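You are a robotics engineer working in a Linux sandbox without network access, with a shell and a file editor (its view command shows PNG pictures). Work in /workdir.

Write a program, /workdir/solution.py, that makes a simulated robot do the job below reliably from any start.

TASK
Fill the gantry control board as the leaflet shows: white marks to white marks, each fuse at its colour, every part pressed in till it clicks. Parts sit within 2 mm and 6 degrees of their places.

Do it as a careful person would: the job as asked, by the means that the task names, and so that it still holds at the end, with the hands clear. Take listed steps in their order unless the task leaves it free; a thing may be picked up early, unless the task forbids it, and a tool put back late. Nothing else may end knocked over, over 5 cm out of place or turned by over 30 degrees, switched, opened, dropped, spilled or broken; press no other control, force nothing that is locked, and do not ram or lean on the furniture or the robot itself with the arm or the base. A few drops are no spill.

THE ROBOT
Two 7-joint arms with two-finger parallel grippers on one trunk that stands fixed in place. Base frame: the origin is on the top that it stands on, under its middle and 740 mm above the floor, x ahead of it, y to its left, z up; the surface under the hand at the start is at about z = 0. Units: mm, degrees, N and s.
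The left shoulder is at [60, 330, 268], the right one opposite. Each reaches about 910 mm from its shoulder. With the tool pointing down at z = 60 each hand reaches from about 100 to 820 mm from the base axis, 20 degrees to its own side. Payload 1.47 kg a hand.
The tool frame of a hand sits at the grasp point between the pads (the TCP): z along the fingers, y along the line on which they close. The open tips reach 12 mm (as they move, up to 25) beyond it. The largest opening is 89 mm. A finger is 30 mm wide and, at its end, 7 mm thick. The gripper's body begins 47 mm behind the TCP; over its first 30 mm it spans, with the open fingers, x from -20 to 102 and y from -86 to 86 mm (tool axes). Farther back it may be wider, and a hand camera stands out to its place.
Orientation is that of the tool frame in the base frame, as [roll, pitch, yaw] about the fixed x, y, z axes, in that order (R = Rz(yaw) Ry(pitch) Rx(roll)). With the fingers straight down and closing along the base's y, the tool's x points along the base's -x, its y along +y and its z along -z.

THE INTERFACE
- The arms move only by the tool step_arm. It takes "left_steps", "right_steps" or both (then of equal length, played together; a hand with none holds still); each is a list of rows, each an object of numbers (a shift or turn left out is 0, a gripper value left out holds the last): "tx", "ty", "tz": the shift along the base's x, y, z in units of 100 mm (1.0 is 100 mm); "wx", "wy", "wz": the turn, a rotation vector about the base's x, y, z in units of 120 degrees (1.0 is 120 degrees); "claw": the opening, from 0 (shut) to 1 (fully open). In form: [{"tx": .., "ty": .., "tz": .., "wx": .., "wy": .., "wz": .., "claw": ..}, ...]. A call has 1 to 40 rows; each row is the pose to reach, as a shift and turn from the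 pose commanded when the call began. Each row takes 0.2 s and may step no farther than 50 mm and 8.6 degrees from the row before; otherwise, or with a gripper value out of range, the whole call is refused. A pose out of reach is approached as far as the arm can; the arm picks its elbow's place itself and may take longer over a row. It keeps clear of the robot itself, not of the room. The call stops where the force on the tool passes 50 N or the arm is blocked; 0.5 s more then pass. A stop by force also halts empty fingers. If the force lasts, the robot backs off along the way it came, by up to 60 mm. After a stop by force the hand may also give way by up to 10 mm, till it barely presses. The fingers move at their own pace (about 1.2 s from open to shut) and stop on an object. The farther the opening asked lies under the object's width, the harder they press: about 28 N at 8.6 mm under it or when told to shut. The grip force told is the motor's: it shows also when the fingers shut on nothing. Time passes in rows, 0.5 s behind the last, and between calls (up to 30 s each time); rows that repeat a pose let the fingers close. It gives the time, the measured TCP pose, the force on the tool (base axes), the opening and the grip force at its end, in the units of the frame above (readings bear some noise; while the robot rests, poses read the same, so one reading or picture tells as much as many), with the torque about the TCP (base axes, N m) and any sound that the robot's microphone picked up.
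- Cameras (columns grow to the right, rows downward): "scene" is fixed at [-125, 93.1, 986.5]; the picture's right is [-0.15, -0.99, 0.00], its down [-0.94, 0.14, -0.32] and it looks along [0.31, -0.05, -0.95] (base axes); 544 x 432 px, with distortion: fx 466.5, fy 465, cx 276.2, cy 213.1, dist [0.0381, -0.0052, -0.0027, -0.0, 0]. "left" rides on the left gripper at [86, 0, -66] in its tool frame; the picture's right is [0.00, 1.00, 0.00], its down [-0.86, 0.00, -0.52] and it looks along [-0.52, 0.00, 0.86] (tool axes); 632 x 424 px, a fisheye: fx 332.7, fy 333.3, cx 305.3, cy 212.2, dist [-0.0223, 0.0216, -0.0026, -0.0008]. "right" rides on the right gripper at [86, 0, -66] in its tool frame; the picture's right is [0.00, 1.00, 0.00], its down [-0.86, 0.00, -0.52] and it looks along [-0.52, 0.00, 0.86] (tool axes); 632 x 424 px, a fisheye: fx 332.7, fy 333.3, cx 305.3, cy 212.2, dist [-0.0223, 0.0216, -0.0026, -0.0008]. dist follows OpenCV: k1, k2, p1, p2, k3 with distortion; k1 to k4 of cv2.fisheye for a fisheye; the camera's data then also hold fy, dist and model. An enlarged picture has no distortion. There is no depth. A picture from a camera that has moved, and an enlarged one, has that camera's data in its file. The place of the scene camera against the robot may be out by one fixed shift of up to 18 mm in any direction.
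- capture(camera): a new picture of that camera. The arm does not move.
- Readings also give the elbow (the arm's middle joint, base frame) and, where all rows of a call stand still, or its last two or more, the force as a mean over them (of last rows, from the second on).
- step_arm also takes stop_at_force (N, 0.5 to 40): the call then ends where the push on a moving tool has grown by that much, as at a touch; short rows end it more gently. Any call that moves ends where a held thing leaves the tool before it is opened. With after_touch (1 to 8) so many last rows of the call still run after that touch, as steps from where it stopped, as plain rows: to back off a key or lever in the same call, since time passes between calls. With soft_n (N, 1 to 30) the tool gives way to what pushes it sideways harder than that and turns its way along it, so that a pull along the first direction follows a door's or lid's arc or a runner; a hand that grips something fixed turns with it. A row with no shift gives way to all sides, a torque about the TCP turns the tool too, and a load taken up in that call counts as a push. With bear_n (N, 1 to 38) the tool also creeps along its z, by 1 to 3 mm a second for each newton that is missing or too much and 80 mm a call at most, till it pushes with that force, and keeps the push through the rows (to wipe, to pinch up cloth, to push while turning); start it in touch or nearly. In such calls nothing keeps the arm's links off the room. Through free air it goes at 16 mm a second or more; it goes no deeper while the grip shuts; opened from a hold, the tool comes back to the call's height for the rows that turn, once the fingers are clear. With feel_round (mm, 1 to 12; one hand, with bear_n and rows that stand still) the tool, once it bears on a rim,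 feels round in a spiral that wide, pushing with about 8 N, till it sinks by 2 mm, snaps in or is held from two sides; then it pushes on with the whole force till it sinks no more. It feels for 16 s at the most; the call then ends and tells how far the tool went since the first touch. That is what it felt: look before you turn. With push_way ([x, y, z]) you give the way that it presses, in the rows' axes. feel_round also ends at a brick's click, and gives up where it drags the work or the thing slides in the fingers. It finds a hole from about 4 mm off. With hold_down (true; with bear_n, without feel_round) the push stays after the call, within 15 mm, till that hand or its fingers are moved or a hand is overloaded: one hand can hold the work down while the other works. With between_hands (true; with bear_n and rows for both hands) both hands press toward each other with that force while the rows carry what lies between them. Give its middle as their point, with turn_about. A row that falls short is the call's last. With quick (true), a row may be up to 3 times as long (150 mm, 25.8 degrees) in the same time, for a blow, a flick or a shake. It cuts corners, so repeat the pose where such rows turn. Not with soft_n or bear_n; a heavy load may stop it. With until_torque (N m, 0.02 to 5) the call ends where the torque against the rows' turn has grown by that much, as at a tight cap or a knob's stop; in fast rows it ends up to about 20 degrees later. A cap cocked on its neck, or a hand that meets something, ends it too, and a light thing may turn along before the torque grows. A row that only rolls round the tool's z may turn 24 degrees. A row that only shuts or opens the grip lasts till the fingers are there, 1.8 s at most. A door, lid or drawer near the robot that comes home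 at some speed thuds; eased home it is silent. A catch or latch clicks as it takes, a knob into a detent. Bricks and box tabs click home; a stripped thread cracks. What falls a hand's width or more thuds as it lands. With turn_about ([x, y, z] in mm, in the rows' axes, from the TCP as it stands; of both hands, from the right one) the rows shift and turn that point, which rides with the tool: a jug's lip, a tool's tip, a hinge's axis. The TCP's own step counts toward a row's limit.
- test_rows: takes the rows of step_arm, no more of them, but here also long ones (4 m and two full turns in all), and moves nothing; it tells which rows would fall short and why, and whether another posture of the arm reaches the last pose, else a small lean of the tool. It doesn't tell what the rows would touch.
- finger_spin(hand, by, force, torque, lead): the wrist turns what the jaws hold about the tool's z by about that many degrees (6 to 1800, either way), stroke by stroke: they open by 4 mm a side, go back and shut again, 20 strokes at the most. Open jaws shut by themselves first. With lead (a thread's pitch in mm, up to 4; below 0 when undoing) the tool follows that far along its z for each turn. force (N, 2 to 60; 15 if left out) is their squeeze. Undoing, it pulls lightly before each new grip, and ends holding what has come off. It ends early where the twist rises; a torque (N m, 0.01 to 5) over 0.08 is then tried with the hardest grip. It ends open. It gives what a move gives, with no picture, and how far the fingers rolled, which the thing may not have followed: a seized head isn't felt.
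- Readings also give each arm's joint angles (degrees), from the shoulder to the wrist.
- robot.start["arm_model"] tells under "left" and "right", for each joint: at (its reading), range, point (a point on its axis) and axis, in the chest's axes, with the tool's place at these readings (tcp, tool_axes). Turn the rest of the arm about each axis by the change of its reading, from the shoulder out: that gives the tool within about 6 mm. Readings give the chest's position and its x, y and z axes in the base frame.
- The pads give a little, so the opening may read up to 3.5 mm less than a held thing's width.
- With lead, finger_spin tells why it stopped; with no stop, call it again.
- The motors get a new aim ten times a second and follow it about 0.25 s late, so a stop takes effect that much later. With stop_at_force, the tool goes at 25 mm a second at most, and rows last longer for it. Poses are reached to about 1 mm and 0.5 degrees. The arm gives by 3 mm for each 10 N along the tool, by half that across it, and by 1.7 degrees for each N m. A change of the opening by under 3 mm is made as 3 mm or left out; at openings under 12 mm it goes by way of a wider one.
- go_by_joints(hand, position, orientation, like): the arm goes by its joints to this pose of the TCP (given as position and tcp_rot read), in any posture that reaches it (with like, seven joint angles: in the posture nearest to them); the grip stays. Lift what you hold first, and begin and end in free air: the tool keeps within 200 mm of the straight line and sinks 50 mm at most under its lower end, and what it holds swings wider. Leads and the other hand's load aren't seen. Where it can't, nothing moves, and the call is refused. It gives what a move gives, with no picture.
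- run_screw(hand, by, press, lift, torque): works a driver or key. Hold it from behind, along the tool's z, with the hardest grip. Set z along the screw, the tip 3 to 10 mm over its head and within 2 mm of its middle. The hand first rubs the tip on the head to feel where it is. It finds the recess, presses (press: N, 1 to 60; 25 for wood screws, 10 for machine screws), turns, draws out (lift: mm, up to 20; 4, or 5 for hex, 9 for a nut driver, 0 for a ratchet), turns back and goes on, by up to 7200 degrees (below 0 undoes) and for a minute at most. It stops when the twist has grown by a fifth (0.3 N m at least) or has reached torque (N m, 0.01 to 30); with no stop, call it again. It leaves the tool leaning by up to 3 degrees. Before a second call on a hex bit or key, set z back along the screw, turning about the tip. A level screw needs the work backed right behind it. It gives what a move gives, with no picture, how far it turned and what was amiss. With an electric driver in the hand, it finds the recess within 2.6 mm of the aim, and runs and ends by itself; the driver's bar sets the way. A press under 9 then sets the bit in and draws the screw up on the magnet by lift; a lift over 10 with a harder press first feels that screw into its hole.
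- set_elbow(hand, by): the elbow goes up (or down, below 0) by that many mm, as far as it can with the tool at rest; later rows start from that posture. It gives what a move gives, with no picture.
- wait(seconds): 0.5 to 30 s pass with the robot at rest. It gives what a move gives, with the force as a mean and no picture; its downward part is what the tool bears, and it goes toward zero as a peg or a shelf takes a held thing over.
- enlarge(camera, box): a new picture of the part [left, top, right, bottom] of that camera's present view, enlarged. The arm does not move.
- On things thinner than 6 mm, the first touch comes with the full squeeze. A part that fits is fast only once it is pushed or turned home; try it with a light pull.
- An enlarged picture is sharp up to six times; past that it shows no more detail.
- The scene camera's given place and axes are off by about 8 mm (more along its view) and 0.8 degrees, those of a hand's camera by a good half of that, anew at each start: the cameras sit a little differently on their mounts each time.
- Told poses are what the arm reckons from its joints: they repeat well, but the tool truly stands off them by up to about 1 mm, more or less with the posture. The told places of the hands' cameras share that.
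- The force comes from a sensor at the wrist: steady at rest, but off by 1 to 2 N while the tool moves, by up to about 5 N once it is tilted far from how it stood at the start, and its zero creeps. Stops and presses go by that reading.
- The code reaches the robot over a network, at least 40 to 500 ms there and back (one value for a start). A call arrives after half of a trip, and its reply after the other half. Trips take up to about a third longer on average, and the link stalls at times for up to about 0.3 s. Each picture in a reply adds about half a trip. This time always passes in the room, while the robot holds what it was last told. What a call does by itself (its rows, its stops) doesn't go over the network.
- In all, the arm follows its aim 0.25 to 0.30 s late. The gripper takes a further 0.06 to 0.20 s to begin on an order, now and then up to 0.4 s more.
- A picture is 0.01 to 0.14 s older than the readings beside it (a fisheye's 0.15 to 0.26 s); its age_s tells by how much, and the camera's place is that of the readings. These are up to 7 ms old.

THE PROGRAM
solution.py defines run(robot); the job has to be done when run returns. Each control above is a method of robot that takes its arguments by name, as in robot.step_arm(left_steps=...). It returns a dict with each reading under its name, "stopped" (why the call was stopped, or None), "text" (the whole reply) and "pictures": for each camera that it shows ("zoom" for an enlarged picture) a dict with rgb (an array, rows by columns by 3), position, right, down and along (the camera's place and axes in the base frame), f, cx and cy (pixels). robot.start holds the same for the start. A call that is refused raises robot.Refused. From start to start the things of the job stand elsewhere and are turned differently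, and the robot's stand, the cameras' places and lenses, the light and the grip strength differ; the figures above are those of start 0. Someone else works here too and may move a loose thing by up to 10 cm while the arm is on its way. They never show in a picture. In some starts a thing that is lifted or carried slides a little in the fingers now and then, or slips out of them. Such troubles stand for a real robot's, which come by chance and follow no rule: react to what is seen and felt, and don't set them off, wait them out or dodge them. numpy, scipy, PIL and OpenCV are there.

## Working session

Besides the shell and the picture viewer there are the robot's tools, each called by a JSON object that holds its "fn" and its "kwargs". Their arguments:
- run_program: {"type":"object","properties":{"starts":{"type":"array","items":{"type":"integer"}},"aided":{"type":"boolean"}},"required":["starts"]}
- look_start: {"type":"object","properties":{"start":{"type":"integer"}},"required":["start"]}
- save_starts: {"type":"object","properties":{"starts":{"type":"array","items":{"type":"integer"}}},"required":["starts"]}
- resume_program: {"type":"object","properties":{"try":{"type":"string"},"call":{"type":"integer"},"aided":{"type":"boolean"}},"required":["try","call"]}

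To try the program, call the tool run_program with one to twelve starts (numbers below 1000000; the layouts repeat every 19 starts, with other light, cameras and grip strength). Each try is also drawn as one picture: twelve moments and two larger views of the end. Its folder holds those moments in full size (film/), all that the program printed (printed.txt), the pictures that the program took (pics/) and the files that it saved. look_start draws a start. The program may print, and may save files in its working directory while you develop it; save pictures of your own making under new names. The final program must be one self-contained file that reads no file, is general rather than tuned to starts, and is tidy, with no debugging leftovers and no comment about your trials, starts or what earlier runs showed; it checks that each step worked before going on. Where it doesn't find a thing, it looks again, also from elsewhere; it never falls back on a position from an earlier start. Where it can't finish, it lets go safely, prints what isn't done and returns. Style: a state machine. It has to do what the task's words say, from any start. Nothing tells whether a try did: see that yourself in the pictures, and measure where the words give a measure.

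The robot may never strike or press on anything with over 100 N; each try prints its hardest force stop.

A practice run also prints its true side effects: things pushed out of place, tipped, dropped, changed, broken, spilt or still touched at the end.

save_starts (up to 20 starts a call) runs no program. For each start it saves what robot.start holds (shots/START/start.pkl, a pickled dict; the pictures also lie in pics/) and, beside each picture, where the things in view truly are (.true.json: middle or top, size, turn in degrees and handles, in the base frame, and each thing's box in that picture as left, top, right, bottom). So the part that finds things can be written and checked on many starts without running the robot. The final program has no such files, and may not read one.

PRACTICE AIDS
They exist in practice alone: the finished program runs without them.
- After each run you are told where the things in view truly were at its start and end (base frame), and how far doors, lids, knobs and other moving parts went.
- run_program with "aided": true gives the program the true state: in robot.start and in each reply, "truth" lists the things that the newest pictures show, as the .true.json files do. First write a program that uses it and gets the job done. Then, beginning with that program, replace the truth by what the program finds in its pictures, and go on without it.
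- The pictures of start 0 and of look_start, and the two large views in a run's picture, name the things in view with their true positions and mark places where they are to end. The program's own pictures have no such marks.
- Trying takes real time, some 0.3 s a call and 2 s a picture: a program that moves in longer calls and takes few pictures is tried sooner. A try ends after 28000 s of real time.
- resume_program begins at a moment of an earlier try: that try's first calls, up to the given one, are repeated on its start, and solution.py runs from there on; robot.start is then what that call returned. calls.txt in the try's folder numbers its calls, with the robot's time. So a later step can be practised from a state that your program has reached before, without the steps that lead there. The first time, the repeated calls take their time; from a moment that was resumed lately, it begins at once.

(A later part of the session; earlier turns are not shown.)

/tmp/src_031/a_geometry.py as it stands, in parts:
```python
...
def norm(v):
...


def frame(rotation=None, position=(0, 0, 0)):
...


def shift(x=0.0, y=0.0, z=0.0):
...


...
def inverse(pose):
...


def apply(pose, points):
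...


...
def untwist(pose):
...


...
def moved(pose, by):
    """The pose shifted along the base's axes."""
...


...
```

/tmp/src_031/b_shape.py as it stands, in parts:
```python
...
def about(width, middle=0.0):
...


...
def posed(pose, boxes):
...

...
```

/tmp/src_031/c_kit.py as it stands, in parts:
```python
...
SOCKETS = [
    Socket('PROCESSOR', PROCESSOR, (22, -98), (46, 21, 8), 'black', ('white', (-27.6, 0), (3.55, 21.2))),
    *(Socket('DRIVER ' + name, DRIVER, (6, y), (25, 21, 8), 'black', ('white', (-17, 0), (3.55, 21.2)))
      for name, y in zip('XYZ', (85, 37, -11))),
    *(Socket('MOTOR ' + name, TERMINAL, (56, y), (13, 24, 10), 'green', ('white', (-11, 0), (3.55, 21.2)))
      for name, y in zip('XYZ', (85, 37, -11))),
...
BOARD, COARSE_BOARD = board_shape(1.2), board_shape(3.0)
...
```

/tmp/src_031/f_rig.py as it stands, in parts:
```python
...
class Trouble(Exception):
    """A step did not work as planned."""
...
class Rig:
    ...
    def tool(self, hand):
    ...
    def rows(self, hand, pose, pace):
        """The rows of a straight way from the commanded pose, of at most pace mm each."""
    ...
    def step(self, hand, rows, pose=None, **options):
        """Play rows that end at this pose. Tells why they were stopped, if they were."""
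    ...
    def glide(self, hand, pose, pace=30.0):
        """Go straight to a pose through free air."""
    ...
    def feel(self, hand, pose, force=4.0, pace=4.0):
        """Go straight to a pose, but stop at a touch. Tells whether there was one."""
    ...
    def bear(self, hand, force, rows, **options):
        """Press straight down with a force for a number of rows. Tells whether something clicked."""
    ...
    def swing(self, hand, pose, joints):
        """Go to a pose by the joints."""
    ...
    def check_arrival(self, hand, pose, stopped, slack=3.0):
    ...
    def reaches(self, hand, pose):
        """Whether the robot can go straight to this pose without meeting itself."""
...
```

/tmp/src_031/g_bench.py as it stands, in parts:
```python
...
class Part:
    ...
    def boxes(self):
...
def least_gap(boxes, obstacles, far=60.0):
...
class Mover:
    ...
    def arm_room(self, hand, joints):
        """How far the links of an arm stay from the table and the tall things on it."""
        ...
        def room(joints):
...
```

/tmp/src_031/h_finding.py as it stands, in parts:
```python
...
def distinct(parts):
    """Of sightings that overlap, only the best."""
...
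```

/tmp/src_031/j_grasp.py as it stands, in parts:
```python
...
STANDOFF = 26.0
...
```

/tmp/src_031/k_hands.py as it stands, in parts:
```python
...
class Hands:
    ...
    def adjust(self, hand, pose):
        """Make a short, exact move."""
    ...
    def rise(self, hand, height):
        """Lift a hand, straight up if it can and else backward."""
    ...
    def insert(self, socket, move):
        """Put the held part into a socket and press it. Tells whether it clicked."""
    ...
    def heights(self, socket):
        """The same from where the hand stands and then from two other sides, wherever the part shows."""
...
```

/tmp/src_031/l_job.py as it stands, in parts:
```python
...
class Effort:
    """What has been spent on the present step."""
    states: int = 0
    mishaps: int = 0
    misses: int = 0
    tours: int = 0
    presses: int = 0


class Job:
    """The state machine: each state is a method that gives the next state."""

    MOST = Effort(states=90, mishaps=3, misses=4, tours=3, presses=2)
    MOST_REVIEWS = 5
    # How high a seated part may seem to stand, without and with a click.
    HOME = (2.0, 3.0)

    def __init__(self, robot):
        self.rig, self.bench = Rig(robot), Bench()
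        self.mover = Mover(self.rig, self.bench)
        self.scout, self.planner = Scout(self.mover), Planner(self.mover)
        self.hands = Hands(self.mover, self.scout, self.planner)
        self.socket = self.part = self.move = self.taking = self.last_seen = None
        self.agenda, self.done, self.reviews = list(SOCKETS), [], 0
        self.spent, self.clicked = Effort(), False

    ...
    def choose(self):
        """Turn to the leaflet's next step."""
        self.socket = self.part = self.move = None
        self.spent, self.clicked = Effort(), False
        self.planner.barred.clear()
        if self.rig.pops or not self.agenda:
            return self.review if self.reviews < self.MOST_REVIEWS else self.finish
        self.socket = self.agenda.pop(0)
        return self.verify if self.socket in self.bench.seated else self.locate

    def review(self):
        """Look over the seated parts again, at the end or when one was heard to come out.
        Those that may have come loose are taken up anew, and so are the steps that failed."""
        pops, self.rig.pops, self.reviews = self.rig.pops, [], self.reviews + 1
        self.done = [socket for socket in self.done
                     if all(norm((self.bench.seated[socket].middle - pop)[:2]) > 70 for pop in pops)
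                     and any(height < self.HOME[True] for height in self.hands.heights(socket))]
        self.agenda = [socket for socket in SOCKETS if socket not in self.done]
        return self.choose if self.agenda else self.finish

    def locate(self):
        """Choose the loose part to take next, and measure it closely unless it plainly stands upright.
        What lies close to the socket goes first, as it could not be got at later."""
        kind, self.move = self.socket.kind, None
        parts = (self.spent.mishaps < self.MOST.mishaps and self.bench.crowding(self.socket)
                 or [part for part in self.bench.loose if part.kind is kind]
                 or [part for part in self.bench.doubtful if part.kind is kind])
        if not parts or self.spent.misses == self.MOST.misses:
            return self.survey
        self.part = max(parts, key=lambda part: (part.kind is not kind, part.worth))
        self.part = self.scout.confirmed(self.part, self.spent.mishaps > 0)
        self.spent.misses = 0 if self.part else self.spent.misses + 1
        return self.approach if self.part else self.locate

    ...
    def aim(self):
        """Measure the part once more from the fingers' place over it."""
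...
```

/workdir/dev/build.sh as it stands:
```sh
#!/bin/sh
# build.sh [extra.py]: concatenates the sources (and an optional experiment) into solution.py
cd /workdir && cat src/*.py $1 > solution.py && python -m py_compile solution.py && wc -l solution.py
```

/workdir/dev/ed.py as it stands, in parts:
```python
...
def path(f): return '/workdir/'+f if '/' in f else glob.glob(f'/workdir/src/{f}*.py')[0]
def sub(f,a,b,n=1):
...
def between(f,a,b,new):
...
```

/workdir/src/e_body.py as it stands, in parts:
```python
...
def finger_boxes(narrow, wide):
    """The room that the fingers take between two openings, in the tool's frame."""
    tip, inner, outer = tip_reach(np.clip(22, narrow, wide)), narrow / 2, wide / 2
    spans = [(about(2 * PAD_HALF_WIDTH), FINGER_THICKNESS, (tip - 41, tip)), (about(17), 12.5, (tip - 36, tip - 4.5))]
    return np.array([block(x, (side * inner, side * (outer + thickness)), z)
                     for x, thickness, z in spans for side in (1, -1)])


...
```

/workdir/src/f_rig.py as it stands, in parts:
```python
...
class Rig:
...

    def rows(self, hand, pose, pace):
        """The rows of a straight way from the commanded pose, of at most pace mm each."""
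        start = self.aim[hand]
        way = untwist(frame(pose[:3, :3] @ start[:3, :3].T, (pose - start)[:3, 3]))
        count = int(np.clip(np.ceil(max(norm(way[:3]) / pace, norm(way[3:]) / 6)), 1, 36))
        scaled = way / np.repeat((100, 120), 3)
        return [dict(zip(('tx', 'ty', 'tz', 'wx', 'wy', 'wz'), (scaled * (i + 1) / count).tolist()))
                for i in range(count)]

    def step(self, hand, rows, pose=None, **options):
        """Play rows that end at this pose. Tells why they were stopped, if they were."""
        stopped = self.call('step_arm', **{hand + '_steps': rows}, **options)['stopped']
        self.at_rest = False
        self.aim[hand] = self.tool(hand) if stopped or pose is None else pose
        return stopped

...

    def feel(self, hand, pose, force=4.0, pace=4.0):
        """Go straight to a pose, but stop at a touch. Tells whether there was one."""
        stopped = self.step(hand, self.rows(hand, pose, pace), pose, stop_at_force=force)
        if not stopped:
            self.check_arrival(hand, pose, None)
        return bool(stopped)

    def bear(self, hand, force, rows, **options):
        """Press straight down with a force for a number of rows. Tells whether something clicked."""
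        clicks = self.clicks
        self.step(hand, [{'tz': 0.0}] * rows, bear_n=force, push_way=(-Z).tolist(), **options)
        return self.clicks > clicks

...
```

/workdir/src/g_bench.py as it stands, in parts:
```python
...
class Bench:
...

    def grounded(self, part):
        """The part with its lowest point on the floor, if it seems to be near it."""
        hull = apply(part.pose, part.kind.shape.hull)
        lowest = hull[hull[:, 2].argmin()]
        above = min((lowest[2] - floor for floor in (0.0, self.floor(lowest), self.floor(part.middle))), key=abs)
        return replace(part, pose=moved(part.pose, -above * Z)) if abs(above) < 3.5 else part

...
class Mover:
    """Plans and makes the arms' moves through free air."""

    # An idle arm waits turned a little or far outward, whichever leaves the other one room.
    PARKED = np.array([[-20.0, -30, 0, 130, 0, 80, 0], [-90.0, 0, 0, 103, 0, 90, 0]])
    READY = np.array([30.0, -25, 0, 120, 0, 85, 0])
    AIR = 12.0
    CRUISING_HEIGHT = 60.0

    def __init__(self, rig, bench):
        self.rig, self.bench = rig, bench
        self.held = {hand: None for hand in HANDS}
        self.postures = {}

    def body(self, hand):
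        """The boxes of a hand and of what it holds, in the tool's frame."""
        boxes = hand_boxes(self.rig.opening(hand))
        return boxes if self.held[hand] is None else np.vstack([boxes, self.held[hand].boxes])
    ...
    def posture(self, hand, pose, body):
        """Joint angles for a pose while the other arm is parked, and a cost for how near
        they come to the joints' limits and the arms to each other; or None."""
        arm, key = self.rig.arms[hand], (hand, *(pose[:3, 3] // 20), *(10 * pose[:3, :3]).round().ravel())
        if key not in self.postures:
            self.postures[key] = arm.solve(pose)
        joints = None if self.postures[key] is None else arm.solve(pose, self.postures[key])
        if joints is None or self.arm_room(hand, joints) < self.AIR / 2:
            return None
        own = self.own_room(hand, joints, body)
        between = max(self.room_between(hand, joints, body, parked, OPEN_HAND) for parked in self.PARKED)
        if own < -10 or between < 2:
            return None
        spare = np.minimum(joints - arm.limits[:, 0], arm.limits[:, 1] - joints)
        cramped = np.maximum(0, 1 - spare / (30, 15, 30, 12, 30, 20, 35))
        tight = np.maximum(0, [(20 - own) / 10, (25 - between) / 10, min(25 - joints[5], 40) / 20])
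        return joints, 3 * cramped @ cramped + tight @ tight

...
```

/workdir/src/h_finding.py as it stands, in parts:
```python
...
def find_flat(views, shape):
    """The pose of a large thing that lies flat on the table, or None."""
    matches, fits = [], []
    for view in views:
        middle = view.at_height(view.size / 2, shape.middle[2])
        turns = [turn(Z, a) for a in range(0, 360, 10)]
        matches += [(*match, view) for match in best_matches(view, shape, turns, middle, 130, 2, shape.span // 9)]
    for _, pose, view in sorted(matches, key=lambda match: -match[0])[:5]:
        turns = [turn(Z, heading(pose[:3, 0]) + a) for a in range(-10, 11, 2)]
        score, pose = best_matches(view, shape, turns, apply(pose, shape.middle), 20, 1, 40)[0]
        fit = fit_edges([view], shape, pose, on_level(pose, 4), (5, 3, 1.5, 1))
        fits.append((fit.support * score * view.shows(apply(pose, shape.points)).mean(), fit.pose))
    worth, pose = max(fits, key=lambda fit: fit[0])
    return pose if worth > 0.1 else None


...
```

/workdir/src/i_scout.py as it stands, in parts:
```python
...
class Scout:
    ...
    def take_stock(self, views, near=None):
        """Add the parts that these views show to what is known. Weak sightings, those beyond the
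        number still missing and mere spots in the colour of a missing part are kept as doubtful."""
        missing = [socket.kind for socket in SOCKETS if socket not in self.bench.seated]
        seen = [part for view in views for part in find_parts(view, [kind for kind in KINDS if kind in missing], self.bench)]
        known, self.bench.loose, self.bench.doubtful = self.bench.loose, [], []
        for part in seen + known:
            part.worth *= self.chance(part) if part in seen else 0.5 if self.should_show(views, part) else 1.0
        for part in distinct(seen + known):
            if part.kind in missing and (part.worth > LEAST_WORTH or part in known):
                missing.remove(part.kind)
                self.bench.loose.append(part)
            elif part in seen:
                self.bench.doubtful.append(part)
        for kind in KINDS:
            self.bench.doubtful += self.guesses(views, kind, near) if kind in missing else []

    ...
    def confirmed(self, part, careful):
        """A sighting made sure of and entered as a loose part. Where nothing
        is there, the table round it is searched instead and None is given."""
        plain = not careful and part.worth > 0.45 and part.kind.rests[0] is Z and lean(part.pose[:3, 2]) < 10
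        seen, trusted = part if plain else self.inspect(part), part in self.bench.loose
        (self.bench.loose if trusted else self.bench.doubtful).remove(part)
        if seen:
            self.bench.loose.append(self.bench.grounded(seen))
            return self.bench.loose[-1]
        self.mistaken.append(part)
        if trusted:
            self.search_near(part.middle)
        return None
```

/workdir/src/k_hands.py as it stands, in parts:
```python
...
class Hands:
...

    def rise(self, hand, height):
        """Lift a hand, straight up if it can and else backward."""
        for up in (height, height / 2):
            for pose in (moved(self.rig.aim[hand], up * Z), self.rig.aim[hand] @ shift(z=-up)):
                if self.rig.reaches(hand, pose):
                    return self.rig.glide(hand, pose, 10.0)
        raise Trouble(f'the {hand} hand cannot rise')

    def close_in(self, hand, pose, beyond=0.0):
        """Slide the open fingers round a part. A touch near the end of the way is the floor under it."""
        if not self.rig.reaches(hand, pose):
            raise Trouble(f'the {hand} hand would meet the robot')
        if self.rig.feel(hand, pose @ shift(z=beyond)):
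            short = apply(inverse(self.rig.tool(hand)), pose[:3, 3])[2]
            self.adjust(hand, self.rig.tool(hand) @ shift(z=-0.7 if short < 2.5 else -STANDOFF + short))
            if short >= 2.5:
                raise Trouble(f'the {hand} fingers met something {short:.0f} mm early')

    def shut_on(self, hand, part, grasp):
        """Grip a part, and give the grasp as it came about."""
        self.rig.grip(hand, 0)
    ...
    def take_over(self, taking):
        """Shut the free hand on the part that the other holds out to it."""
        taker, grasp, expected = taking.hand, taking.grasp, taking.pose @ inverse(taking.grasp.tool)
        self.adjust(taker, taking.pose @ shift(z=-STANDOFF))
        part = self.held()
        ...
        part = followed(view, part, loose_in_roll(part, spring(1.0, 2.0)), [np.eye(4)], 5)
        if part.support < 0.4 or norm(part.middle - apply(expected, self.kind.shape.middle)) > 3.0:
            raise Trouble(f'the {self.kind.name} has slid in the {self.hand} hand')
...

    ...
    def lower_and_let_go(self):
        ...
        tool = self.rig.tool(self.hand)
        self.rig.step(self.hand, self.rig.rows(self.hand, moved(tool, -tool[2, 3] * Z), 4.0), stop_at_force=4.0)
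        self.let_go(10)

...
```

```bash
cd /workdir && dev/build.sh && ls dev && cat dev/t_mos.py && cat dev/ed.py && cat dev/spy.py
```

```text
2441 solution.py
__pycache__
at.py
ba0.py
build.sh
ed.py
fb.py
fitdims.py
fp.py
go.sh
h.py
kin0.py
lib.py
mont.py
show.py
spy.py
sum.sh
t_bench.py
t_cal.py
t_flat.py
t_follow.py
t_held.py
t_ik.py
t_kin.py
t_lean.py
t_m.py
t_miss.py
t_mos.py
t_moves.py
t_park.py
t_parts.py
t_parts2.py
t_plan.py
t_r8.py
t_roll.py
t_self.py
t_self2.py
t_state.py
t_stock.py
t_stripe.py
t_stripe2.py
t_stripe3.py
t_why.py
t_x.py
t_y.py
tab.py
tr.sh
x.sh
x_drag.py
x_prof.py
x_ref.py
x_round.py
x_scan.py
x_self.py
x_survey.py
from t_lean import *
from t_kin import true_bench
def mosaic(views, height):
    """One view from far above, put together from the middles of several."""
    cell, size = 2.0, (620, 480)
    camera = axes(-Y, -Z, (340, 100, 1e4 + height))
    whole = View({'rgb': np.zeros((*size[::-1], 3), np.uint8), 'f': 1e4 / cell, 'cx': size[0] / 2, 'cy': size[1] / 2}, camera)
    points = whole.at_height(np.stack(np.meshgrid(*map(np.arange, size)), -1), height)
    total, weights = 0, 1e-9
    for view in views:
        pixels = view.project(points)
        weight = view.shows(points.reshape(-1, 3)).reshape(size[::-1]) * np.exp(-np.linalg.norm(pixels / view.size - 0.5, axis=2) * 12)
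        total, weights = total + weight[..., None] * view.sample(view.smooth, pixels), weights + weight[..., None]
    rgb = np.where(weights > 1e-8, total / weights, np.median((total / weights)[weights[..., 0] > 1e-8], axis=0))
    return View({'rgb': rgb.astype(np.uint8), 'f': whole.f, 'cx': size[0] / 2, 'cy': size[1] / 2}, camera)
if __name__=='__main__':
    ims=[]
    for run in eval(sys.argv[1]):
        L=load(run); V=[view_of(l) for l in L[:12] if tool_of(l)[2,3]>230]; bd,lf,ho,_=true_bench(int(run.split('start')[1])); t=time.time(); M=mosaic(V,14); out=[]
        for shape,true in ((COARSE_BOARD,bd),(HOLDER,ho)):
            ms=[]
            for x,y in itertools.product((200,440),(-200,40,280)):
                ms+=best_matches(M,shape,[turn(Z,a) for a in range(0,360,10)],np.array([x,y,shape.middle[2]]),130,2,shape.span//9)
            ms.sort(key=lambda m:-m[0]); ok=lambda p:norm((p-true)[:2,3])<25 and abs(wrap((1+(shape is HOLDER))*heading((inverse(true)@p)[:3,0])))<16
            out.append(' '.join(('*' if ok(p) else '')+f'{s:.2f}' for s,p in ms[:5]))
        print(run,len(V),' | '.join(out),f'{time.time()-t:.1f}s',flush=True); ims.append(M.rgb)
    mont(ims[:4],2,780,'/workdir/viz/a.png')
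import glob
def path(f): return '/workdir/'+f if '/' in f else glob.glob(f'/workdir/src/{f}*.py')[0]
def sub(f,a,b,n=1):
    f=path(f); s=open(f).read(); assert a in s,(f,a); open(f,'w').write(s.replace(a,b) if n==0 else s.replace(a,b,n))
def between(f,a,b,new):
    f=path(f); s=open(f).read(); i=s.index(a); j=s.index(b,i) if b else len(s); open(f,'w').write(s[:i]+new+s[j:])


# ---- development aids
import pickle, time, os, traceback, re
np.set_printoptions(suppress=True, precision=2, linewidth=170)
LOG = []; MOVES = []; TRACE = open('trace.txt', 'w')
def say(*a): print(*a, file=TRACE, flush=True)
class Spy:
    def __init__(s, robot):
        s.r = robot; s.start = robot.start; s.Refused = robot.Refused; s.last = dict(robot.start); s.tag = None; s.n = 0; s.job = None
    def __getattr__(s, name):
        def f(**k):
            try:
                r = getattr(s.r, name)(**k)
            except s.Refused as e:
                h = k.get('hand', 'left'); say('      REFUSED', name, h, str(e)[:24], 'from', np.array(s.last[h + '_position']), np.round(s.last[h + '_joint angles']), 'to', np.array(k.get('position', 0)), np.round(k.get('like', 0)))
                MOVES.append(dict(ok=False, k=k, last={a: b for a, b in s.last.items() if a not in ('pictures', 'text', 'truth')})); raise
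            if name == 'go_by_joints': MOVES.append(dict(ok=True, k=k, last={a: b for a, b in s.last.items() if a not in ('pictures', 'text', 'truth')}, after=r[k['hand'] + '_joint angles'], took=r['time'] - s.last['time']))
            s.n += 1
            if name != 'test_rows': s.last.update(r)
            elif 'every row is in reach' not in r['text']: say('      test:', r['text'][:260].replace('\n', ' '))
            if name == 'enlarge':
                LOG.append(dict(tag=s.tag, camera=s.job and s.job.rig.camera(k['camera']), n=s.n, hand=k['camera'], picture=r['pictures']['zoom'], truth=r.get('truth'),
                                reading={a: b for a, b in s.last.items() if a not in ('pictures', 'text', 'truth')}))
            extra = {a: b for a, b in k.items() if not a.endswith('_steps')} if name == 'step_arm' else {}
            sound = r.get('heard') or []
            h = 'left' if 'left_steps' in k or k.get('hand') == 'left' else 'right'
            claw = name == 'step_arm' and 'claw' in k[h + '_steps'][0]
            if extra or sound or r.get('stopped') or claw:
                say(f'      #{s.n} {name} {h} {extra} pos {r.get(h + "_position")} F {r.get(h + "_ft_force")} w {r.get(h + "_gripper_width")} g {r.get(h + "_grip_force")} | {r.get("stopped")} | {sound}')
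            return r
        return f
def save_log():
    for l in LOG:
        l['picture'] = dict(l['picture'], rgb=cv2.imencode('.jpg', l['picture']['rgb'], [cv2.IMWRITE_JPEG_QUALITY, 96, cv2.IMWRITE_JPEG_SAMPLING_FACTOR, cv2.IMWRITE_JPEG_SAMPLING_FACTOR_444])[1])
    pickle.dump(LOG, open('log.pkl', 'wb'))
def desc(g): return f'hold{g.hold.axis} w{g.hold.width} +{g.opening-g.hold.width:.0f} z{g.tool[:3,2]} x{g.tool[:3,0]} tip{apply(g.tool,(0,0,tip_reach(g.hold.width)))} A{g.contact():.0f}'
def wrap_method(cls, name, after):
    old = getattr(cls, name)
    def new(self, *a, **k):
        r = old(self, *a, **k); after(self, r, *a, **k); return r
    setattr(cls, name, new)
_followed = followed
def followed(view, part, stiffness, rotations, slack, *more):
    r = _followed(view, part, stiffness, rotations, slack, *more)
    say(f'    followed#{len(LOG)-1} {part.kind.name} worth {r.worth:.2f} sup {r.support:.2f} moved {r.middle - part.middle} turned {untwist(inverse(part.pose) @ r.pose)[3:]}')
    LOG[-1].setdefault('fits', []).append((part.kind.name, part.pose, r.pose, r.worth)); LOG[-1]['camera'] = view.camera
    return r
_in_fingers = in_fingers
def in_fingers(view, part, tool, play):
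    r = _in_fingers(view, part, tool, play)
    say(f'    held#{len(LOG)-1} {part.kind.name} worth {r.worth:.2f} sup {r.support:.2f} moved {(r.middle - part.middle) @ tool[:3,:3]} turned {untwist(inverse(tool) @ r.pose @ inverse(part.pose) @ tool)[3:]}')
    LOG[-1].setdefault('fits', []).append((part.kind.name, part.pose, r.pose, r.worth)); LOG[-1]['camera'] = view.camera
    return r
wrap_method(Planner, 'picking', lambda s, m, p, so: say('    plan', p.middle, m and (m.hand, round(float(m.cost), 1), desc(m.grasp))))
wrap_method(Hands, 'sight_socket', lambda s, g, *a, **k: say('    goal', g[:3, 3], 'from here', untwist(inverse(g) @ s.rig.tool(s.hand)), desc(s.grasp)))
wrap_method(Scout, 'inspect', lambda s, m, p: say('    inspect', p.middle, m and (m.middle, m.pose[2, :3], round(float(m.worth), 2))))
wrap_method(Hands, 'height_seen', lambda s, h, *a: say(f'    height#{len(LOG)-1}', h))
wrap_method(Planner, 'meeting', lambda s, m, h, a, b: say('    meeting', desc(a), '->', desc(b), m and [(x.hand, x.pose[:3, 3], x.pose[:3, 2]) for x in m]))
def snapshot(job):
    b = job.bench; P = lambda p: (p.kind.name, p.pose, p.worth); h = job.hands
    return dict(board=b.board, leaflet=b.leaflet, holder=b.holder, corr=dict(job.rig.correction), mount=job.rig.mount, loose=[P(p) for p in b.loose], doubtful=[P(p) for p in b.doubtful],
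                seated={s.name: P(p) for s, p in b.seated.items()}, aim=dict(job.rig.aim), res=[])
def restore(job, d):
    b = job.bench; P = lambda t: Part(next(k for k in KINDS if k.name == t[0]), t[1], t[2])
    b.board, b.leaflet, b.holder, job.rig.correction, job.rig.mount, job.rig.aim = d['board'], d['leaflet'], d['holder'], d['corr'], d['mount'], d['aim']
    b.loose, b.doubtful = [P(t) for t in d['loose']], [P(t) for t in d['doubtful']]
    b.seated = {s: P(d['seated'][s.name]) for s in SOCKETS if s.name in d['seated']}; job.scout.tours = 1
def freeze(o, memo):
    if id(o) in memo: return memo[id(o)]
    if isinstance(o, Kind): return {'@': 'kind', 'n': o.name}
    if isinstance(o, Socket): return {'@': 'socket', 'n': o.name}
    if isinstance(o, (Part, Grasp, Move, Hold, Effort)):
        memo[id(o)] = d = {'@': type(o).__name__}; d['v'] = {k: freeze(v, memo) for k, v in vars(o).items()}; return d
    if isinstance(o, dict): return {'@': 'dict', 'v': [(freeze(k, memo), freeze(v, memo)) for k, v in o.items()]}
    if isinstance(o, (list, tuple)): return type(o)(freeze(v, memo) for v in o)
    return o.copy() if isinstance(o, np.ndarray) else o
def thaw(o, memo):
    if isinstance(o, (list, tuple)): return type(o)(thaw(v, memo) for v in o)
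    if not isinstance(o, dict): return o
    if id(o) in memo: return memo[id(o)]
    t = o['@']
    if t == 'kind': return next(k for k in KINDS if k.name == o['n'])
    if t == 'socket': return next(k for k in SOCKETS if k.name == o['n'])
    if t == 'dict': return {thaw(k, memo): thaw(v, memo) for k, v in o['v']}
    memo[id(o)] = r = globals()[t](**{k: thaw(v, memo) for k, v in o['v'].items()}); return r
def holders(job): return dict(job=job, bench=job.bench, mover=job.mover, hands=job.hands, scout=job.scout, planner=job.planner, rig=job.rig)
SKIP = ('rig', 'bench', 'mover', 'hands', 'scout', 'planner', 'robot', 'reading', 'arms', 'lenses', 'postures')
def full(job): return freeze({n: {k: v for k, v in vars(o).items() if k not in SKIP and not callable(v)} for n, o in holders(job).items()}, {})
def unfull(job, d):
    for n, attrs in thaw(d, {}).items(): vars(holders(job)[n]).update(attrs)
SNAPS = {}; STATES = []
def traced(robot, resume=None, only=None, state=None):
    """resume=(run, call) restores the bench at a choose; state=(run, index) restores everything at any state"""
    robot = Spy(robot); t0 = time.time(); old = resume or state
    if old:
        first = f'/workdir/runs/{old[0]}/start.pkl'
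        first = pickle.load(open(first if os.path.exists(first) else f'/workdir/shots/{old[0].split("start")[1]}/start.pkl', 'rb'))
        now = {**first, **robot.start, 'pictures': first['pictures']}
        robot.start = first; job = Job(robot); job.rig.reading = dict(now); robot.last = dict(now)
    else:
        job = Job(robot)
    robot.job = job
    pickle.dump({k: v for k, v in robot.start.items()}, open('start.pkl', 'wb'))
    for name in [n for n in vars(Job) if not n.startswith('_') and n != 'run' and callable(getattr(Job, n)) and getattr(Job, n).__code__.co_argcount == 1]:
        def w(f=getattr(job, name), name=name):
            robot.tag = (name, job.socket and job.socket.name)
            if name == 'choose': SNAPS[robot.n] = snapshot(job)
            say(f'[S{len(STATES)} c{robot.n} t={job.rig.reading["time"]:.0f} real={time.time() - t0:.0f}] {name} {job.socket and job.socket.name}')
            STATES.append(dict(name=name, n=robot.n, time=job.rig.reading['time'], state=full(job), reading={a: b for a, b in job.rig.reading.items() if a not in ('pictures', 'text', 'truth')}))
            try: return f()
            except Trouble as e: say('  TROUBLE', e); raise
            except Exception: say('  BUG', traceback.format_exc()[-900:]); raise
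        w.__name__ = name
        setattr(job, name, w)
    if resume:
        d = pickle.load(open(f'/workdir/runs/{resume[0]}/snaps.pkl', 'rb'))[resume[1]]; robot.n = resume[1]
        restore(job, d); job.begin = job.choose; job.done = list(job.bench.seated)
    if state:
        d = pickle.load(open(f'/workdir/runs/{state[0]}/states.pkl', 'rb'))[state[1]]; robot.n = d['n']
        unfull(job, d['state']); job.rig.reading = {**d['reading'], **{k: v for k, v in now.items() if k in d['reading'] and first.get(k) is not v}}; job.begin = getattr(job, d['name'])
    if only is not None: job.agenda = [s for s in SOCKETS if s.name in only]
    try: job.run()
    except Exception: print(traceback.format_exc()[-900:])
    finally:
        save_log(); pickle.dump(SNAPS, open('snaps.pkl', 'wb')); pickle.dump(STATES, open('states.pkl', 'wb')); pickle.dump(MOVES, open('moves.pkl', 'wb'))
        if SNAPS: pickle.dump(SNAPS[min(SNAPS)], open('bench.pkl', 'wb'))
    print('time', job.rig.reading['time'], 'real', round(time.time() - t0), 'seated', len(job.done))
```

```bash
cd /workdir && cat dev/t_lean.py dev/t_stock.py dev/t_state.py dev/t_kin.py; cat dev/go.sh dev/x.sh; ls runs; nproc; free -g
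```

```text
"""replay measure on the inspect views of a run: t_lean.py RUN first_index kind"""
from show import *
src=open('/workdir/dev/spy.py').read(); exec(src[src.index('def freeze('):src.index('SNAPS = {}')])
def bench_at(run,n):
    S=pickle.load(open(glob.glob(f'/workdir/runs/{run}*')[0]+'/states.pkl','rb')); s=[s for s in S if s['n']<n][-1]; st=thaw(s['state'],{}); return Bench(**st['bench']),st
if __name__=='__main__':
    run=sys.argv[1]; L=load(run); i=int(sys.argv[2]); b,st=bench_at(run,L[i]['n']); V=[view_of(L[i]),view_of(L[i+1])]; kind=st['job']['socket'].kind
    m=max([p for p in b.loose if p.kind is kind] or [p for p in b.doubtful if p.kind is kind],key=lambda p:p.worth).middle
    r=measure(V,kind,m,b); print(r.middle,r.pose[2,:3],r.worth,r.support)
    body=np.array([0,0,6.45]); out=[r]
    for ax in (X,):
        f=r.pose@frame(None,body)@turn(ax,180)@frame(None,-body); q=judged(V,kind,fit_edges(V,kind.shape,f,spring(2,6))); print(q.middle,q.pose[2,:3],q.worth,q.support); out.append(q)
    ims=[(255*(v.rgb/255.)**.7).astype('u1') for v in V]
    mont(ims+[draw(v,kind.shape,p.pose,im.copy()) for p in out for v,im in zip(V,ims)],3,520,'/workdir/viz/a.png')
"""replays take_stock on the first tour of logged runs"""
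from show import *
RUNS=['010_start12','010_start13']+[f'013_start{s}' for s in (2,6,8,11,15,18)]+['019_start4','024_start0','027_start1']+[os.path.basename(r) for r in sorted(glob.glob('/workdir/runs/0*')) if int(os.path.basename(r)[:3])>=28]
class Stub: pass
def setup(run):
    if not os.path.exists(f'/workdir/runs/{run}/bench.pkl'):
        from t_kin import true_bench
        L=load(run); bd,lf,ho,_=true_bench(int(run.split('start')[1])); corr={h:np.eye(4) for h in HANDS}
        V=[(l['hand'],View(l['picture'],told_camera(l['picture']),[(finger_shape(88.7),tool_of(l))])) for l in L if abs(tool_of(l)[2,3]-175)<2]
        try: bd,corr=calibrate(V,bd)
        except Exception as e: print('no calibration',run,e)
        pickle.dump(dict(board=bd,leaflet=lf,holder=ho,corr=corr),open(f'/workdir/runs/{run}/bench.pkl','wb'))
    b=pickle.load(open(f'/workdir/runs/{run}/bench.pkl','rb')); L=load(run)
    if not L or (isinstance(L[0]['tag'][0],str) and L[0]['tag'][0]!='survey'): return
    m=Stub(); m.rig=None; m.bench=Bench(board=b['board'],leaflet=b['leaflet'],holder=b['holder']); views=[]
    for l in L[:12]:
        if tool_of(l)[2,3]<230: continue
        v=View(l['picture'],told_camera(l['picture'])@b['corr'][l['hand']],[(finger_shape(88.7),tool_of(l)),(CARD,b['leaflet']@CARD_IN_LEAFLET)]); views.append(v)
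    return Scout(m),views
def one(run):
    r=setup(run)
    if not r: return
    sc,views=r; t=time.time(); sc.take_stock(views); s=int(run.split('start')[1]); T=true_parts(s); b=sc.bench
    near=lambda p,k,c:p.kind is k and norm((p.middle-c)[:2])<18
    print(f'== {run} views {len(views)} cpu {time.time()-t:.0f} least', ' '.join(f'{p.kind.name[:6]} {p.worth:.2f}' for p in sorted(b.loose,key=lambda p:p.worth)[:3]))
    for k,t in T:
        if not any(near(p,k,t['centre']) for p in b.loose):
            D=sorted([p for p in b.doubtful if p.kind is k],key=lambda p:-p.worth)
            print('   missing',k.name,t['centre'],t['tilt'],'doubtful:',[(near(p,k,t['centre']),round(float(p.worth),2),p.middle[:2].round().tolist()) for p in D[:4]])
    for p in b.loose:
        if not any(near(p,k,t['centre']) for k,t in T): print('   false',p.kind.name,p.middle,round(p.worth,2))
    print('   doubtful',[(p.kind.name[:6],round(float(p.worth),2)) for p in sorted(b.doubtful,key=lambda p:-p.worth)[:4]]); sys.stdout.flush()
if __name__=='__main__':
    for run in eval('RUNS'+(sys.argv[1] if len(sys.argv)>1 else '')): one(run)
"""a job restored from a state, on the kinematic stand-in"""
import t_kin
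from lib import *
src=open('/workdir/dev/spy.py').read(); exec(src[src.index('def desc('):src.index('def wrap_method')]); exec(src[src.index('def freeze('):src.index('SNAPS = {}')])
def restored(run,i):
    run=glob.glob(f'/workdir/runs/{run}*')[0]; d=pickle.load(open(run+'/states.pkl','rb'))[i]
    r=t_kin.Fake(int(run.split('start')[1])%19); r.start=pickle.load(open(run+'/start.pkl','rb')); job=r.job=Job(r); unfull(job,d['state']); job.rig.reading=dict(d['reading']); job.planner.barred=[]
    for h in HANDS: r.j[h]=job.rig.joints(h); r.p[h]=job.rig.aim[h]; r.w[h]=job.rig.opening(h)
    return job
if __name__=='__main__':
    for i in (74,165):
        job=restored('028_start22',i); t=time.time(); m=job.planner.picking(job.part,job.socket); print(m and (m.hand,m.cost,desc(m.grasp)),time.time()-t)
"""the whole job on a kinematic stand-in for the robot, with true places instead of vision"""
from lib import *
import traceback
def true_bench(s):
    T=truth(s); N={t['name']:t for t in T}
    off=np.array(N['white puzzle piece']['centre'][:2])-(380,-368) if 'white puzzle piece' in N else np.array(N['dark output flange']['centre'][:2])-(302,550)
    board=shift(*(off+(295,40))); h=N['pink parts holder']
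    holder=shift(*h['centre'][:2])@turn(Z,h['yaw']+90)
    if 'control board leaflet' in N: l=N['control board leaflet']; leaflet=shift(*l['centre'][:2])@turn(Z,wrap(2*(l['yaw']+90))/2)@shift(-96)
    else: leaflet=board@shift(185,0)
    parts=[]
    for k,t in true_parts(s):
        R=turn(Z,t['yaw']+90)
        if t['tilt']>45: R=R@(turn(X,90) if 'fuse' in k.name else turn(Y,90))
        p=about_middle(k.shape,R,t['centre']); low=apply(p,k.shape.hull)[:,2].min(); f=max(t['foot_top_z'][0],0)
        parts.append(Part(k,moved(p,(f-low)*Z),.9))
    return board,leaflet,holder,parts
class Eye:
    def __init__(s,e): s.eye=e
class Fake:
    class Refused(Exception): pass
    def __init__(s,n):
        s.start=pickle.load(open(f'/workdir/shots/{n}/start.pkl','rb')); s.arms={h:Arm(h,s.start) for h in HANDS}
        s.j={h:np.array(s.start[h+'_joint angles'],float) for h in HANDS}; s.w={h:88. for h in HANDS}; s.t=0; s.job=None; s.worst={}
        s.p={h:s.arms[h].pose(s.j[h]) for h in HANDS}
    def reply(s):
        r={'stopped':None,'time':s.t}
        for h in HANDS:
            a=pose_arguments(s.p[h]); r.update({h+'_position':a['position'],h+'_tcp_rot':a['orientation'],h+'_joint angles':s.j[h].tolist(),h+'_gripper_width':s.w[h]})
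        return r
    def clear(s,h,j):
        m=s.job.mover; b=hand_boxes(s.w[h]); return min(m.room_between(h,j,b,s.j[OTHER[h]],hand_boxes(s.w[OTHER[h]]))+3,m.own_room(h,j,b)+13)
    def go_by_joints(s,hand,position,orientation,like):
        pose=frame(Rotation.from_euler('xyz',orientation,degrees=True).as_matrix(),position); j=s.arms[hand].solve(pose,like)
        if j is None: j=np.array(like) if gap(s.arms[hand].pose(like),pose)[0]<1 else None
        if j is None or min(s.clear(hand,x) for x in np.linspace(s.j[hand],j,12))<0: print('      refused',hand,np.round(position)); raise s.Refused('no way')
        s.t+=1+np.abs(j-s.j[hand]).max()/42; s.j[hand]=j; s.p[hand]=pose; return s.reply()
    def play(s,k):
        h='left' if 'left_steps' in k else 'right'; j=s.j[h]; pose=s.p[h]
        for row in k[h+'_steps']:
            v=np.array([row.get(a,0) for a in ('tx','ty','tz','wx','wy','wz')])*np.repeat((100,120),3); d=twist(v)
            if not v.any(): continue
            pose=frame(d[:3,:3]@s.p[h][:3,:3],s.p[h][:3,3]+v[:3]); j=s.arms[h].solve(pose,j)
            if j is None or s.clear(h,j)<0: return h,None,None
        return h,j,pose
    def test_rows(s,**k): return {'text':'every row is in reach' if s.play(k)[1] is not None else 'short'}
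    def step_arm(s,**k):
        h,j,pose=s.play(k); s.t+=.5+.2*len(k[h+'_steps'])
        if j is not None: s.j[h],s.p[h]=j,pose
        c=k[h+'_steps'][0].get('claw')
        if c is not None: s.w[h]=c*89 or s.width; s.t+=.8
        return s.reply()
def simulate(n,verbose=False):
    robot=Fake(n); job=robot.job=Job(robot); board,leaflet,holder,parts=true_bench(n); b=job.bench; H=job.hands; log=[]
    def survey():
        if b.board is None:
            for hand,spot in Scout.TILES:
                if not works(job.mover.face,hand,spot,430,(0,15,30),range(0,360,60),range(0,360,90)): log.append(f'  no tile {hand} {spot}')
            b.board=board; looks=[]
            job.scout.look=lambda h,*a: (looks.append(h),Eye(job.rig.camera(h)[:3,3]))[1]; globals()['calibrate']=lambda v,bd:(bd,job.rig.correction); import lib; lib.calibrate=globals()['calibrate']
            job.scout.calibrate_cameras(); log.append(f'  stations {looks.count("left")}+{looks.count("right")} t={robot.t:.0f}')
            b.leaflet,b.holder,b.loose=leaflet,holder,parts
    job.scout.survey=survey
    import lib
    lib.measure=lambda views,kind,middle,bench:(len(views)<2 and log.append('  one view only'),next(replace(p) for p in b.loose if norm(p.middle-middle)<1))[1]
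    job.scout.look=lambda h,*a:Eye(job.rig.camera(h)[:3,3])
    def hover(move):
        part=job.part
        job.rig.grip(move.hand,move.grasp.opening); job.mover.go(*H.short_of(move,-STANDOFF*move.pose[:3,2])); robot.width=move.grasp.hold.width
        log.append(f'  {job.socket.name:9} {part.kind.name[:9]:9} {part.middle.round()} {move.hand} cost {move.cost:.1f} tilt {lean(-move.pose[:3,2]):.0f} A{move.grasp.contact():.0f} +{move.grasp.opening-move.grasp.hold.width:.0f} other j1 {robot.j[OTHER[move.hand]][0]:.0f}'+(' spare' if move.grasp.hold.spare else '')); return part
    H.hover=hover; H.sight_loose=lambda h,p:p; H.sight_held=lambda *a:True; H.sight_socket=lambda so,move,*a:move.pose; H.height_seen=lambda so:0
    def take(taking):
        H.adjust(taking.hand,taking.pose@shift(z=-STANDOFF)); H.close_in(taking.hand,taking.pose); robot.width=taking.grasp.hold.width; log[-1]+=' PASS'; return H.shut_on(taking.hand,H.held(),taking.grasp)
    H.take_over=take
    def bear(hand,*a,**k): job.rig.glide(hand,job.move.pose); return True
    job.rig.bear=bear
    old=H.lay_down
    def lay(m):
        p=old(m); log[-1]+=' LAY'; k=p.kind
        if lean(p.pose[:3,2])<50: p.pose=axes(p.pose[:3,0],Z,p.pose[:3,3])
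        p.pose=moved(p.pose,-apply(p.pose,k.shape.hull)[:,2].min()*Z); return p
    H.lay_down=lay
    t=time.time(); job.run()
    print(f'== {n}: {len(job.done)} done, robot {robot.t:.0f} s, cpu {time.time()-t:.0f} s')
    for l in log:
        if verbose or not('cost' in l) or float(l.split('cost ')[1].split()[0])>8 or 'LAY' in l: print(l)
    sys.stdout.flush()
if __name__=='__main__':
    for n in eval(sys.argv[1]): simulate(n,len(sys.argv)>2)
#!/bin/sh
# go.sh "args of traced": builds solution.py with the tracing wrapper
cd /workdir; (cat dev/spy.py; echo "def run(robot): traced(robot, $1)") > /tmp/x.py; dev/build.sh /tmp/x.py
#!/bin/sh
cd /workdir; cat dev/spy.py dev/$1.py > /tmp/x.py; dev/build.sh /tmp/x.py
002_start1
003_start4
004_start4
005_start4
006_start4
007_start4
008_start11
009_start11
010_start12
010_start13
011_start13
012_start13
013_start11
013_start15
013_start18
013_start2
013_start6
013_start8
014_start11
014_start6
015_start4
016_start4
017_start4
018_start4
019_start4
020_start4
021_start4
022_start4
023_start4
024_start0
024_start1
025_start1
026_start0
027_start1
028_start22
028_start25
029_start27
029_start30
029_start31
029_start37
030_start40
030_start46
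030_start47
030_start48
030_start51
030_start53
030_start54
030_start55
031_start38
031_start39
031_start41
031_start42
031_start43
031_start44
031_start45
031_start49
031_start50
031_start52
031_start56
031_start65
032_start41
033_start41
034_start41
2
               total        used        free      shared  buff/cache   available
Mem:               3           0           3           0           0           3
Swap:              0           0           0
```

```bash
cd /workdir && cat > /tmp/e1.py <<'EOF'
import sys; sys.path.insert(0,'/workdir/dev')
from ed import *
sub('e',"(about(17), 12.5, (tip - 36, tip - 4.5))","(about(17), 13.0, (tip - 36, tip - 7))")
# rig
between('f',"    def rows(self, hand, pose, pace):","    def step(self",'''    def rows(self, hand, pose, pace, easing=1.0):
        """The rows of a straight way from the commanded pose, of about pace mm each; with easing they shorten."""
        start = self.aim[hand]
        way = untwist(frame(pose[:3, :3] @ start[:3, :3].T, (pose - start)[:3, 3]))
        count = int(np.clip(np.ceil(max(norm(way[:3]) / pace, easing * norm(way[3:]) / 6)), 1, 36))
        shares = 1 - np.linspace(1, 0, count + 1)[1:] ** easing
        return [dict(zip(('tx', 'ty', 'tz', 'wx', 'wy', 'wz'), (share * way / np.repeat((100, 120), 3)).tolist()))
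                for share in shares]

''')
between('f',"    def feel(self","    def bear(self",'''    def feel(self, hand, pose, force=4.0):
        """Go straight to a pose ever more slowly, but stop at a touch. Tells whether there was one."""
        return bool(self.step(hand, self.rows(hand, pose, 3.0, 1.6), pose, stop_at_force=force))

''')
sub('k','''        if self.rig.feel(hand, pose @ shift(z=beyond)):
            short = apply(inverse(self.rig.tool(hand)), pose[:3, 3])[2]
            self.adjust(hand, self.rig.tool(hand) @ shift(z=-0.7 if short < 2.5 else -STANDOFF + short))
            if short >= 2.5:
                raise Trouble(f'the {hand} fingers met something {short:.0f} mm early')
''','''        if self.rig.feel(hand, pose @ shift(z=beyond)):
            short = apply(inverse(self.rig.tool(hand)), pose[:3, 3])[2]
            self.adjust(hand, self.rig.tool(hand) @ shift(z=-0.7 if short < 2.5 else -STANDOFF + short))
            if short >= 2.5:
                raise Trouble(f'the {hand} fingers met something {short:.0f} mm early')
        else:
            self.rig.check_arrival(hand, pose @ shift(z=beyond), None)
''')
sub('k',"        self.rig.step(self.hand, self.rig.rows(self.hand, moved(tool, -tool[2, 3] * Z), 4.0), stop_at_force=4.0)\n","        self.rig.feel(self.hand, moved(tool, -tool[2, 3] * Z))\n")
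between('k',"    def rise(self, hand, height):","    def close_in",'''    def rise(self, hand, height):
        """Lift a hand: straight up if it can, else backward, else by the shoulder alone."""
        for up in (height, height / 2):
            for pose in (moved(self.rig.aim[hand], up * Z), self.rig.aim[hand] @ shift(z=-up)):
                if self.rig.reaches(hand, pose):
                    return self.rig.glide(hand, pose, 10.0)
        arm, now = self.rig.arms[hand], self.rig.joints(hand)
        joints = now - (0, height / 12, 0, 0, 0, 0, 0)
        return self.rig.swing(hand, arm.pose(joints) @ inverse(arm.pose(now)) @ self.rig.tool(hand), joints)

''')
sub('k',"if part.support < 0.4 or norm(part.middle - apply(expected, self.kind.shape.middle)) > 3.0:",
 "if part.support < 0.4 or norm(part.middle - apply(expected, self.kind.shape.middle)) > (5 if part.support > 0.8 else 3):")
# posture
sub('g',"        if joints is None or self.arm_room(hand, joints) < self.AIR / 2:","        if joints is None or joints[3] < self.LEAST_ELBOW_BEND or self.arm_room(hand, joints) < self.AIR / 2:")
sub('g',"    CRUISING_HEIGHT = 60.0\n","    CRUISING_HEIGHT = 60.0\n    LEAST_ELBOW_BEND = 42.0\n")
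sub('g',"[(20 - own) / 10, (25 - between) / 10, min(25 - joints[5], 40) / 20]","[(20 - own) / 10, (25 - between) / 10, min(25 - joints[5], 40) / 20, (65 - joints[3]) / 15]")
# clashes
sub('g',"    def grounded(self, part):",'''    def clashes(self, part):
        """Whether a part cannot be where it seems, as a socket or a seated part takes that room."""
        taken = np.vstack([posed(self.board, BOARD.boxes[1:]), *(other.boxes for other in self.seated.values())])
        return least_gap(part.boxes[part.kind.shape.boxes[:, 2] > 0], taken) < -5

    def grounded(self, part):''')
sub('i',"        for part in distinct(seen + known):","        for part in distinct(part for part in seen + known if not self.bench.clashes(part)):")
sub('i',"        if seen:\n","        if seen and not self.bench.clashes(seen):\n")
sub('h',"    worth, pose = max(fits, key=lambda fit: fit[0])\n    return pose if worth > 0.1 else None","    worth, pose = max(fits, key=lambda fit: fit[0], default=(0, None))\n    return pose if worth > 0.1 else None")
EOF
python3 /tmp/e1.py && dev/build.sh && cat dev/lib.py dev/show.py dev/t_flat.py | head -90
```

```text
2448 solution.py
import glob,sys,pickle,os
sys.path.insert(0,'/workdir/dev')
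for _f in sorted(glob.glob('/workdir/src/*.py')): exec(compile(open(_f).read(),_f,'exec'))
from mont import mont
np.set_printoptions(suppress=True,precision=2,linewidth=170)
def draw(view,shape,pose,im=None,col=(255,255,0),gam=.7):
    if im is None: im=(255*(view.rgb/255.)**gam).astype('u1')
    i,p,w=shape.edges_from(apply(inverse(pose),view.eye)); P=apply(pose,p); s=view.shows(P)
    for u in view.project(P[s]): cv2.circle(im,tuple(np.round(u*16).astype(int).tolist()),int(16*1.3),col,-1,cv2.LINE_AA,4)
    return im
import json,time
def truth(s):
    th={}
    for c in ['scene','left','right']:
        for t in json.load(open(f'/workdir/shots/{s%19}/pics/000_{c}.true.json'))['things']: th[(t['name'],tuple(t['centre']))]=t
    return list(th.values())
def kind_of(name):
    return next((k for k in KINDS if k.name in name),None)
def true_parts(s): return [(kind_of(t['name']),t) for t in truth(s) if kind_of(t['name'])]
def load(run):
    L=_load(run)
    for l in L:
        if l['picture']['rgb'].ndim<3: l['picture']['rgb']=cv2.imdecode(l['picture']['rgb'],1)
    return L
def _load(run):
    return pickle.load(open(glob.glob(f'/workdir/runs/{run}*/log.pkl')[0] if not os.path.isdir(f'/workdir/runs/{run}') else f'/workdir/runs/{run}/log.pkl','rb'))
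def tool_of(l,h=None):
    h=h or l['hand']; r=l['reading']; return frame(Rotation.from_euler('xyz',r[h+'_tcp_rot'],degrees=True).as_matrix(),r[h+'_position'])
SURVEYS={13:'010_start13',12:'010_start12',**{s:f'013_start{s}' for s in (2,6,8,11,15,18)}}
from lib import *
def view_of(l): return View(l['picture'],l.get('camera',told_camera(l['picture'])),[(finger_shape(l['reading'][l['hand']+'_gripper_width']),tool_of(l))])
if __name__=='__main__':
    L=load(sys.argv[1]); I=eval(sys.argv[2]); I=[I] if isinstance(I,int) else list(I); ims=[]
    for i in I:
        l=L[i]; v=view_of(l); im=(255*(v.rgb/255.)**.7).astype('u1')
        for n,p0,p1,w in l.get('fits',[])[-1:] if len(sys.argv)<5 else []: im=draw(v,kind_of(n).shape,p1,im)
        ims.append(im)
    size=int(sys.argv[3]) if len(sys.argv)>3 else 400
    mont(ims,min(len(ims),1600//size),size,'/workdir/viz/a.png',[f'{i} {L[i]["tag"][0]} {L[i]["hand"]}' for i in I])
from lib import *
def views_of(run,corr=None):
    return [View(l['picture'],told_camera(l['picture'])@(corr[l['hand']] if corr else np.eye(4)),[(finger_shape(l['reading'][l['hand']+'_gripper_width']),tool_of(l))]) for l in load(run)]
if __name__=='__main__':
  for s,r in SURVEYS.items():
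    V=views_of(r); t=time.time(); d=lambda p:None if p is None else np.r_[p[:3,3],heading(p[:3,0])].round(1)
    b=find_flat(V,COARSE_BOARD); t1=time.time(); h=find_flat(V,HOLDER); t2=time.time(); l=find_leaflet(V)
    T={t['name'][:4]:(t['centre'],t['yaw']) for t in truth(s)}
    print(s,d(b),d(h),T.get('pink'),d(l),T.get('cont'),round(t1-t,1),round(t2-t1,1),round(time.time()-t2,1))
```

```bash
cd /workdir && cat > /tmp/e2.py <<'EOF'
import sys; sys.path.insert(0,'/workdir/dev')
from ed import *
sub('l',"    states: int = 0\n    mishaps","    states: int = 0\n    troubles: int = 0\n    mishaps")
sub('l',"MOST = Effort(states=90, mishaps=3, misses=4, tours=3, presses=2)\n    MOST_REVIEWS = 5","MOST = Effort(states=120, troubles=14, mishaps=3, misses=4, tours=3, presses=2)\n    MOST_REVIEWS = 8")
sub('l',"self.agenda, self.done, self.reviews = list(SOCKETS), [], 0","self.agenda, self.done, self.tallies = list(SOCKETS), [], []")
sub('l',"""            return self.review if self.reviews < self.MOST_REVIEWS else self.finish
""","""            return self.review
""")
between('l',"        pops, self.rig.pops, self.reviews =","    def locate",'''        pops, self.rig.pops = self.rig.pops, []
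        self.done = [socket for socket in self.done
                     if all(norm((self.bench.seated[socket].middle - pop)[:2]) > 70 for pop in pops)
                     and any(height < self.HOME[True] for height in self.hands.heights(socket))]
        self.agenda = [socket for socket in SOCKETS if socket not in self.done]
        self.tallies.append(len(self.done))
        stuck = self.tallies.count(len(self.done)) == 3 or len(self.tallies) == self.MOST_REVIEWS
        return self.choose if self.agenda and not stuck else self.finish

''')
EOF
python3 /tmp/e2.py && sed -n 1,75p src/l_job.py
```

```text
# --------------------------------------------------------------- the job

@dataclass
class Effort:
    """What has been spent on the present step."""
    states: int = 0
    troubles: int = 0
    mishaps: int = 0
    misses: int = 0
    tours: int = 0
    presses: int = 0


class Job:
    """The state machine: each state is a method that gives the next state."""

    MOST = Effort(states=120, troubles=14, mishaps=3, misses=4, tours=3, presses=2)
    MOST_REVIEWS = 8
    # How high a seated part may seem to stand, without and with a click.
    HOME = (2.0, 3.0)

    def __init__(self, robot):
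        self.rig, self.bench = Rig(robot), Bench()
        self.mover = Mover(self.rig, self.bench)
        self.scout, self.planner = Scout(self.mover), Planner(self.mover)
        self.hands = Hands(self.mover, self.scout, self.planner)
        self.socket = self.part = self.move = self.taking = self.last_seen = None
        self.agenda, self.done, self.tallies = list(SOCKETS), [], []
        self.spent, self.clicked = Effort(), False

    def run(self):
        state = self.begin
        while state:
            self.spent.states += 1
            if self.spent.states == self.MOST.states:
                state = self.give_up
            elif self.spent.states == self.MOST.states + 10:
                state = self.finish
            try:
                state = state()
            except (Trouble, ArithmeticError, LookupError, ValueError, cv2.error) as trouble:
                print(f'{self.socket.name if self.socket else "Survey"}: {trouble}.')
                state = self.recover

    def begin(self):
        for hand in HANDS:
            works(self.rig.glide, hand, moved(self.rig.tool(hand), max(0, 320 - self.rig.tool(hand)[2, 3]) * Z))
        return self.survey

    def survey(self):
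        if self.spent.tours == self.MOST.tours:
            return self.give_up
        self.spent.tours, self.spent.misses = self.spent.tours + 1, 0
        self.scout.survey()
        return self.locate if self.socket else self.choose

    def choose(self):
        """Turn to the leaflet's next step."""
        self.socket = self.part = self.move = None
        self.spent, self.clicked = Effort(), False
        self.planner.barred.clear()
        if self.rig.pops or not self.agenda:
            return self.review
        self.socket = self.agenda.pop(0)
        return self.verify if self.socket in self.bench.seated else self.locate

    def review(self):
        """Look over the seated parts again, at the end or when one was heard to come out.
        Those that may have come loose are taken up anew, and so are the steps that failed."""
        pops, self.rig.pops = self.rig.pops, []
        self.done = [socket for socket in self.done
                     if all(norm((self.bench.seated[socket].middle - pop)[:2]) > 70 for pop in pops)
                     and any(height < self.HOME[True] for height in self.hands.heights(socket))]
```

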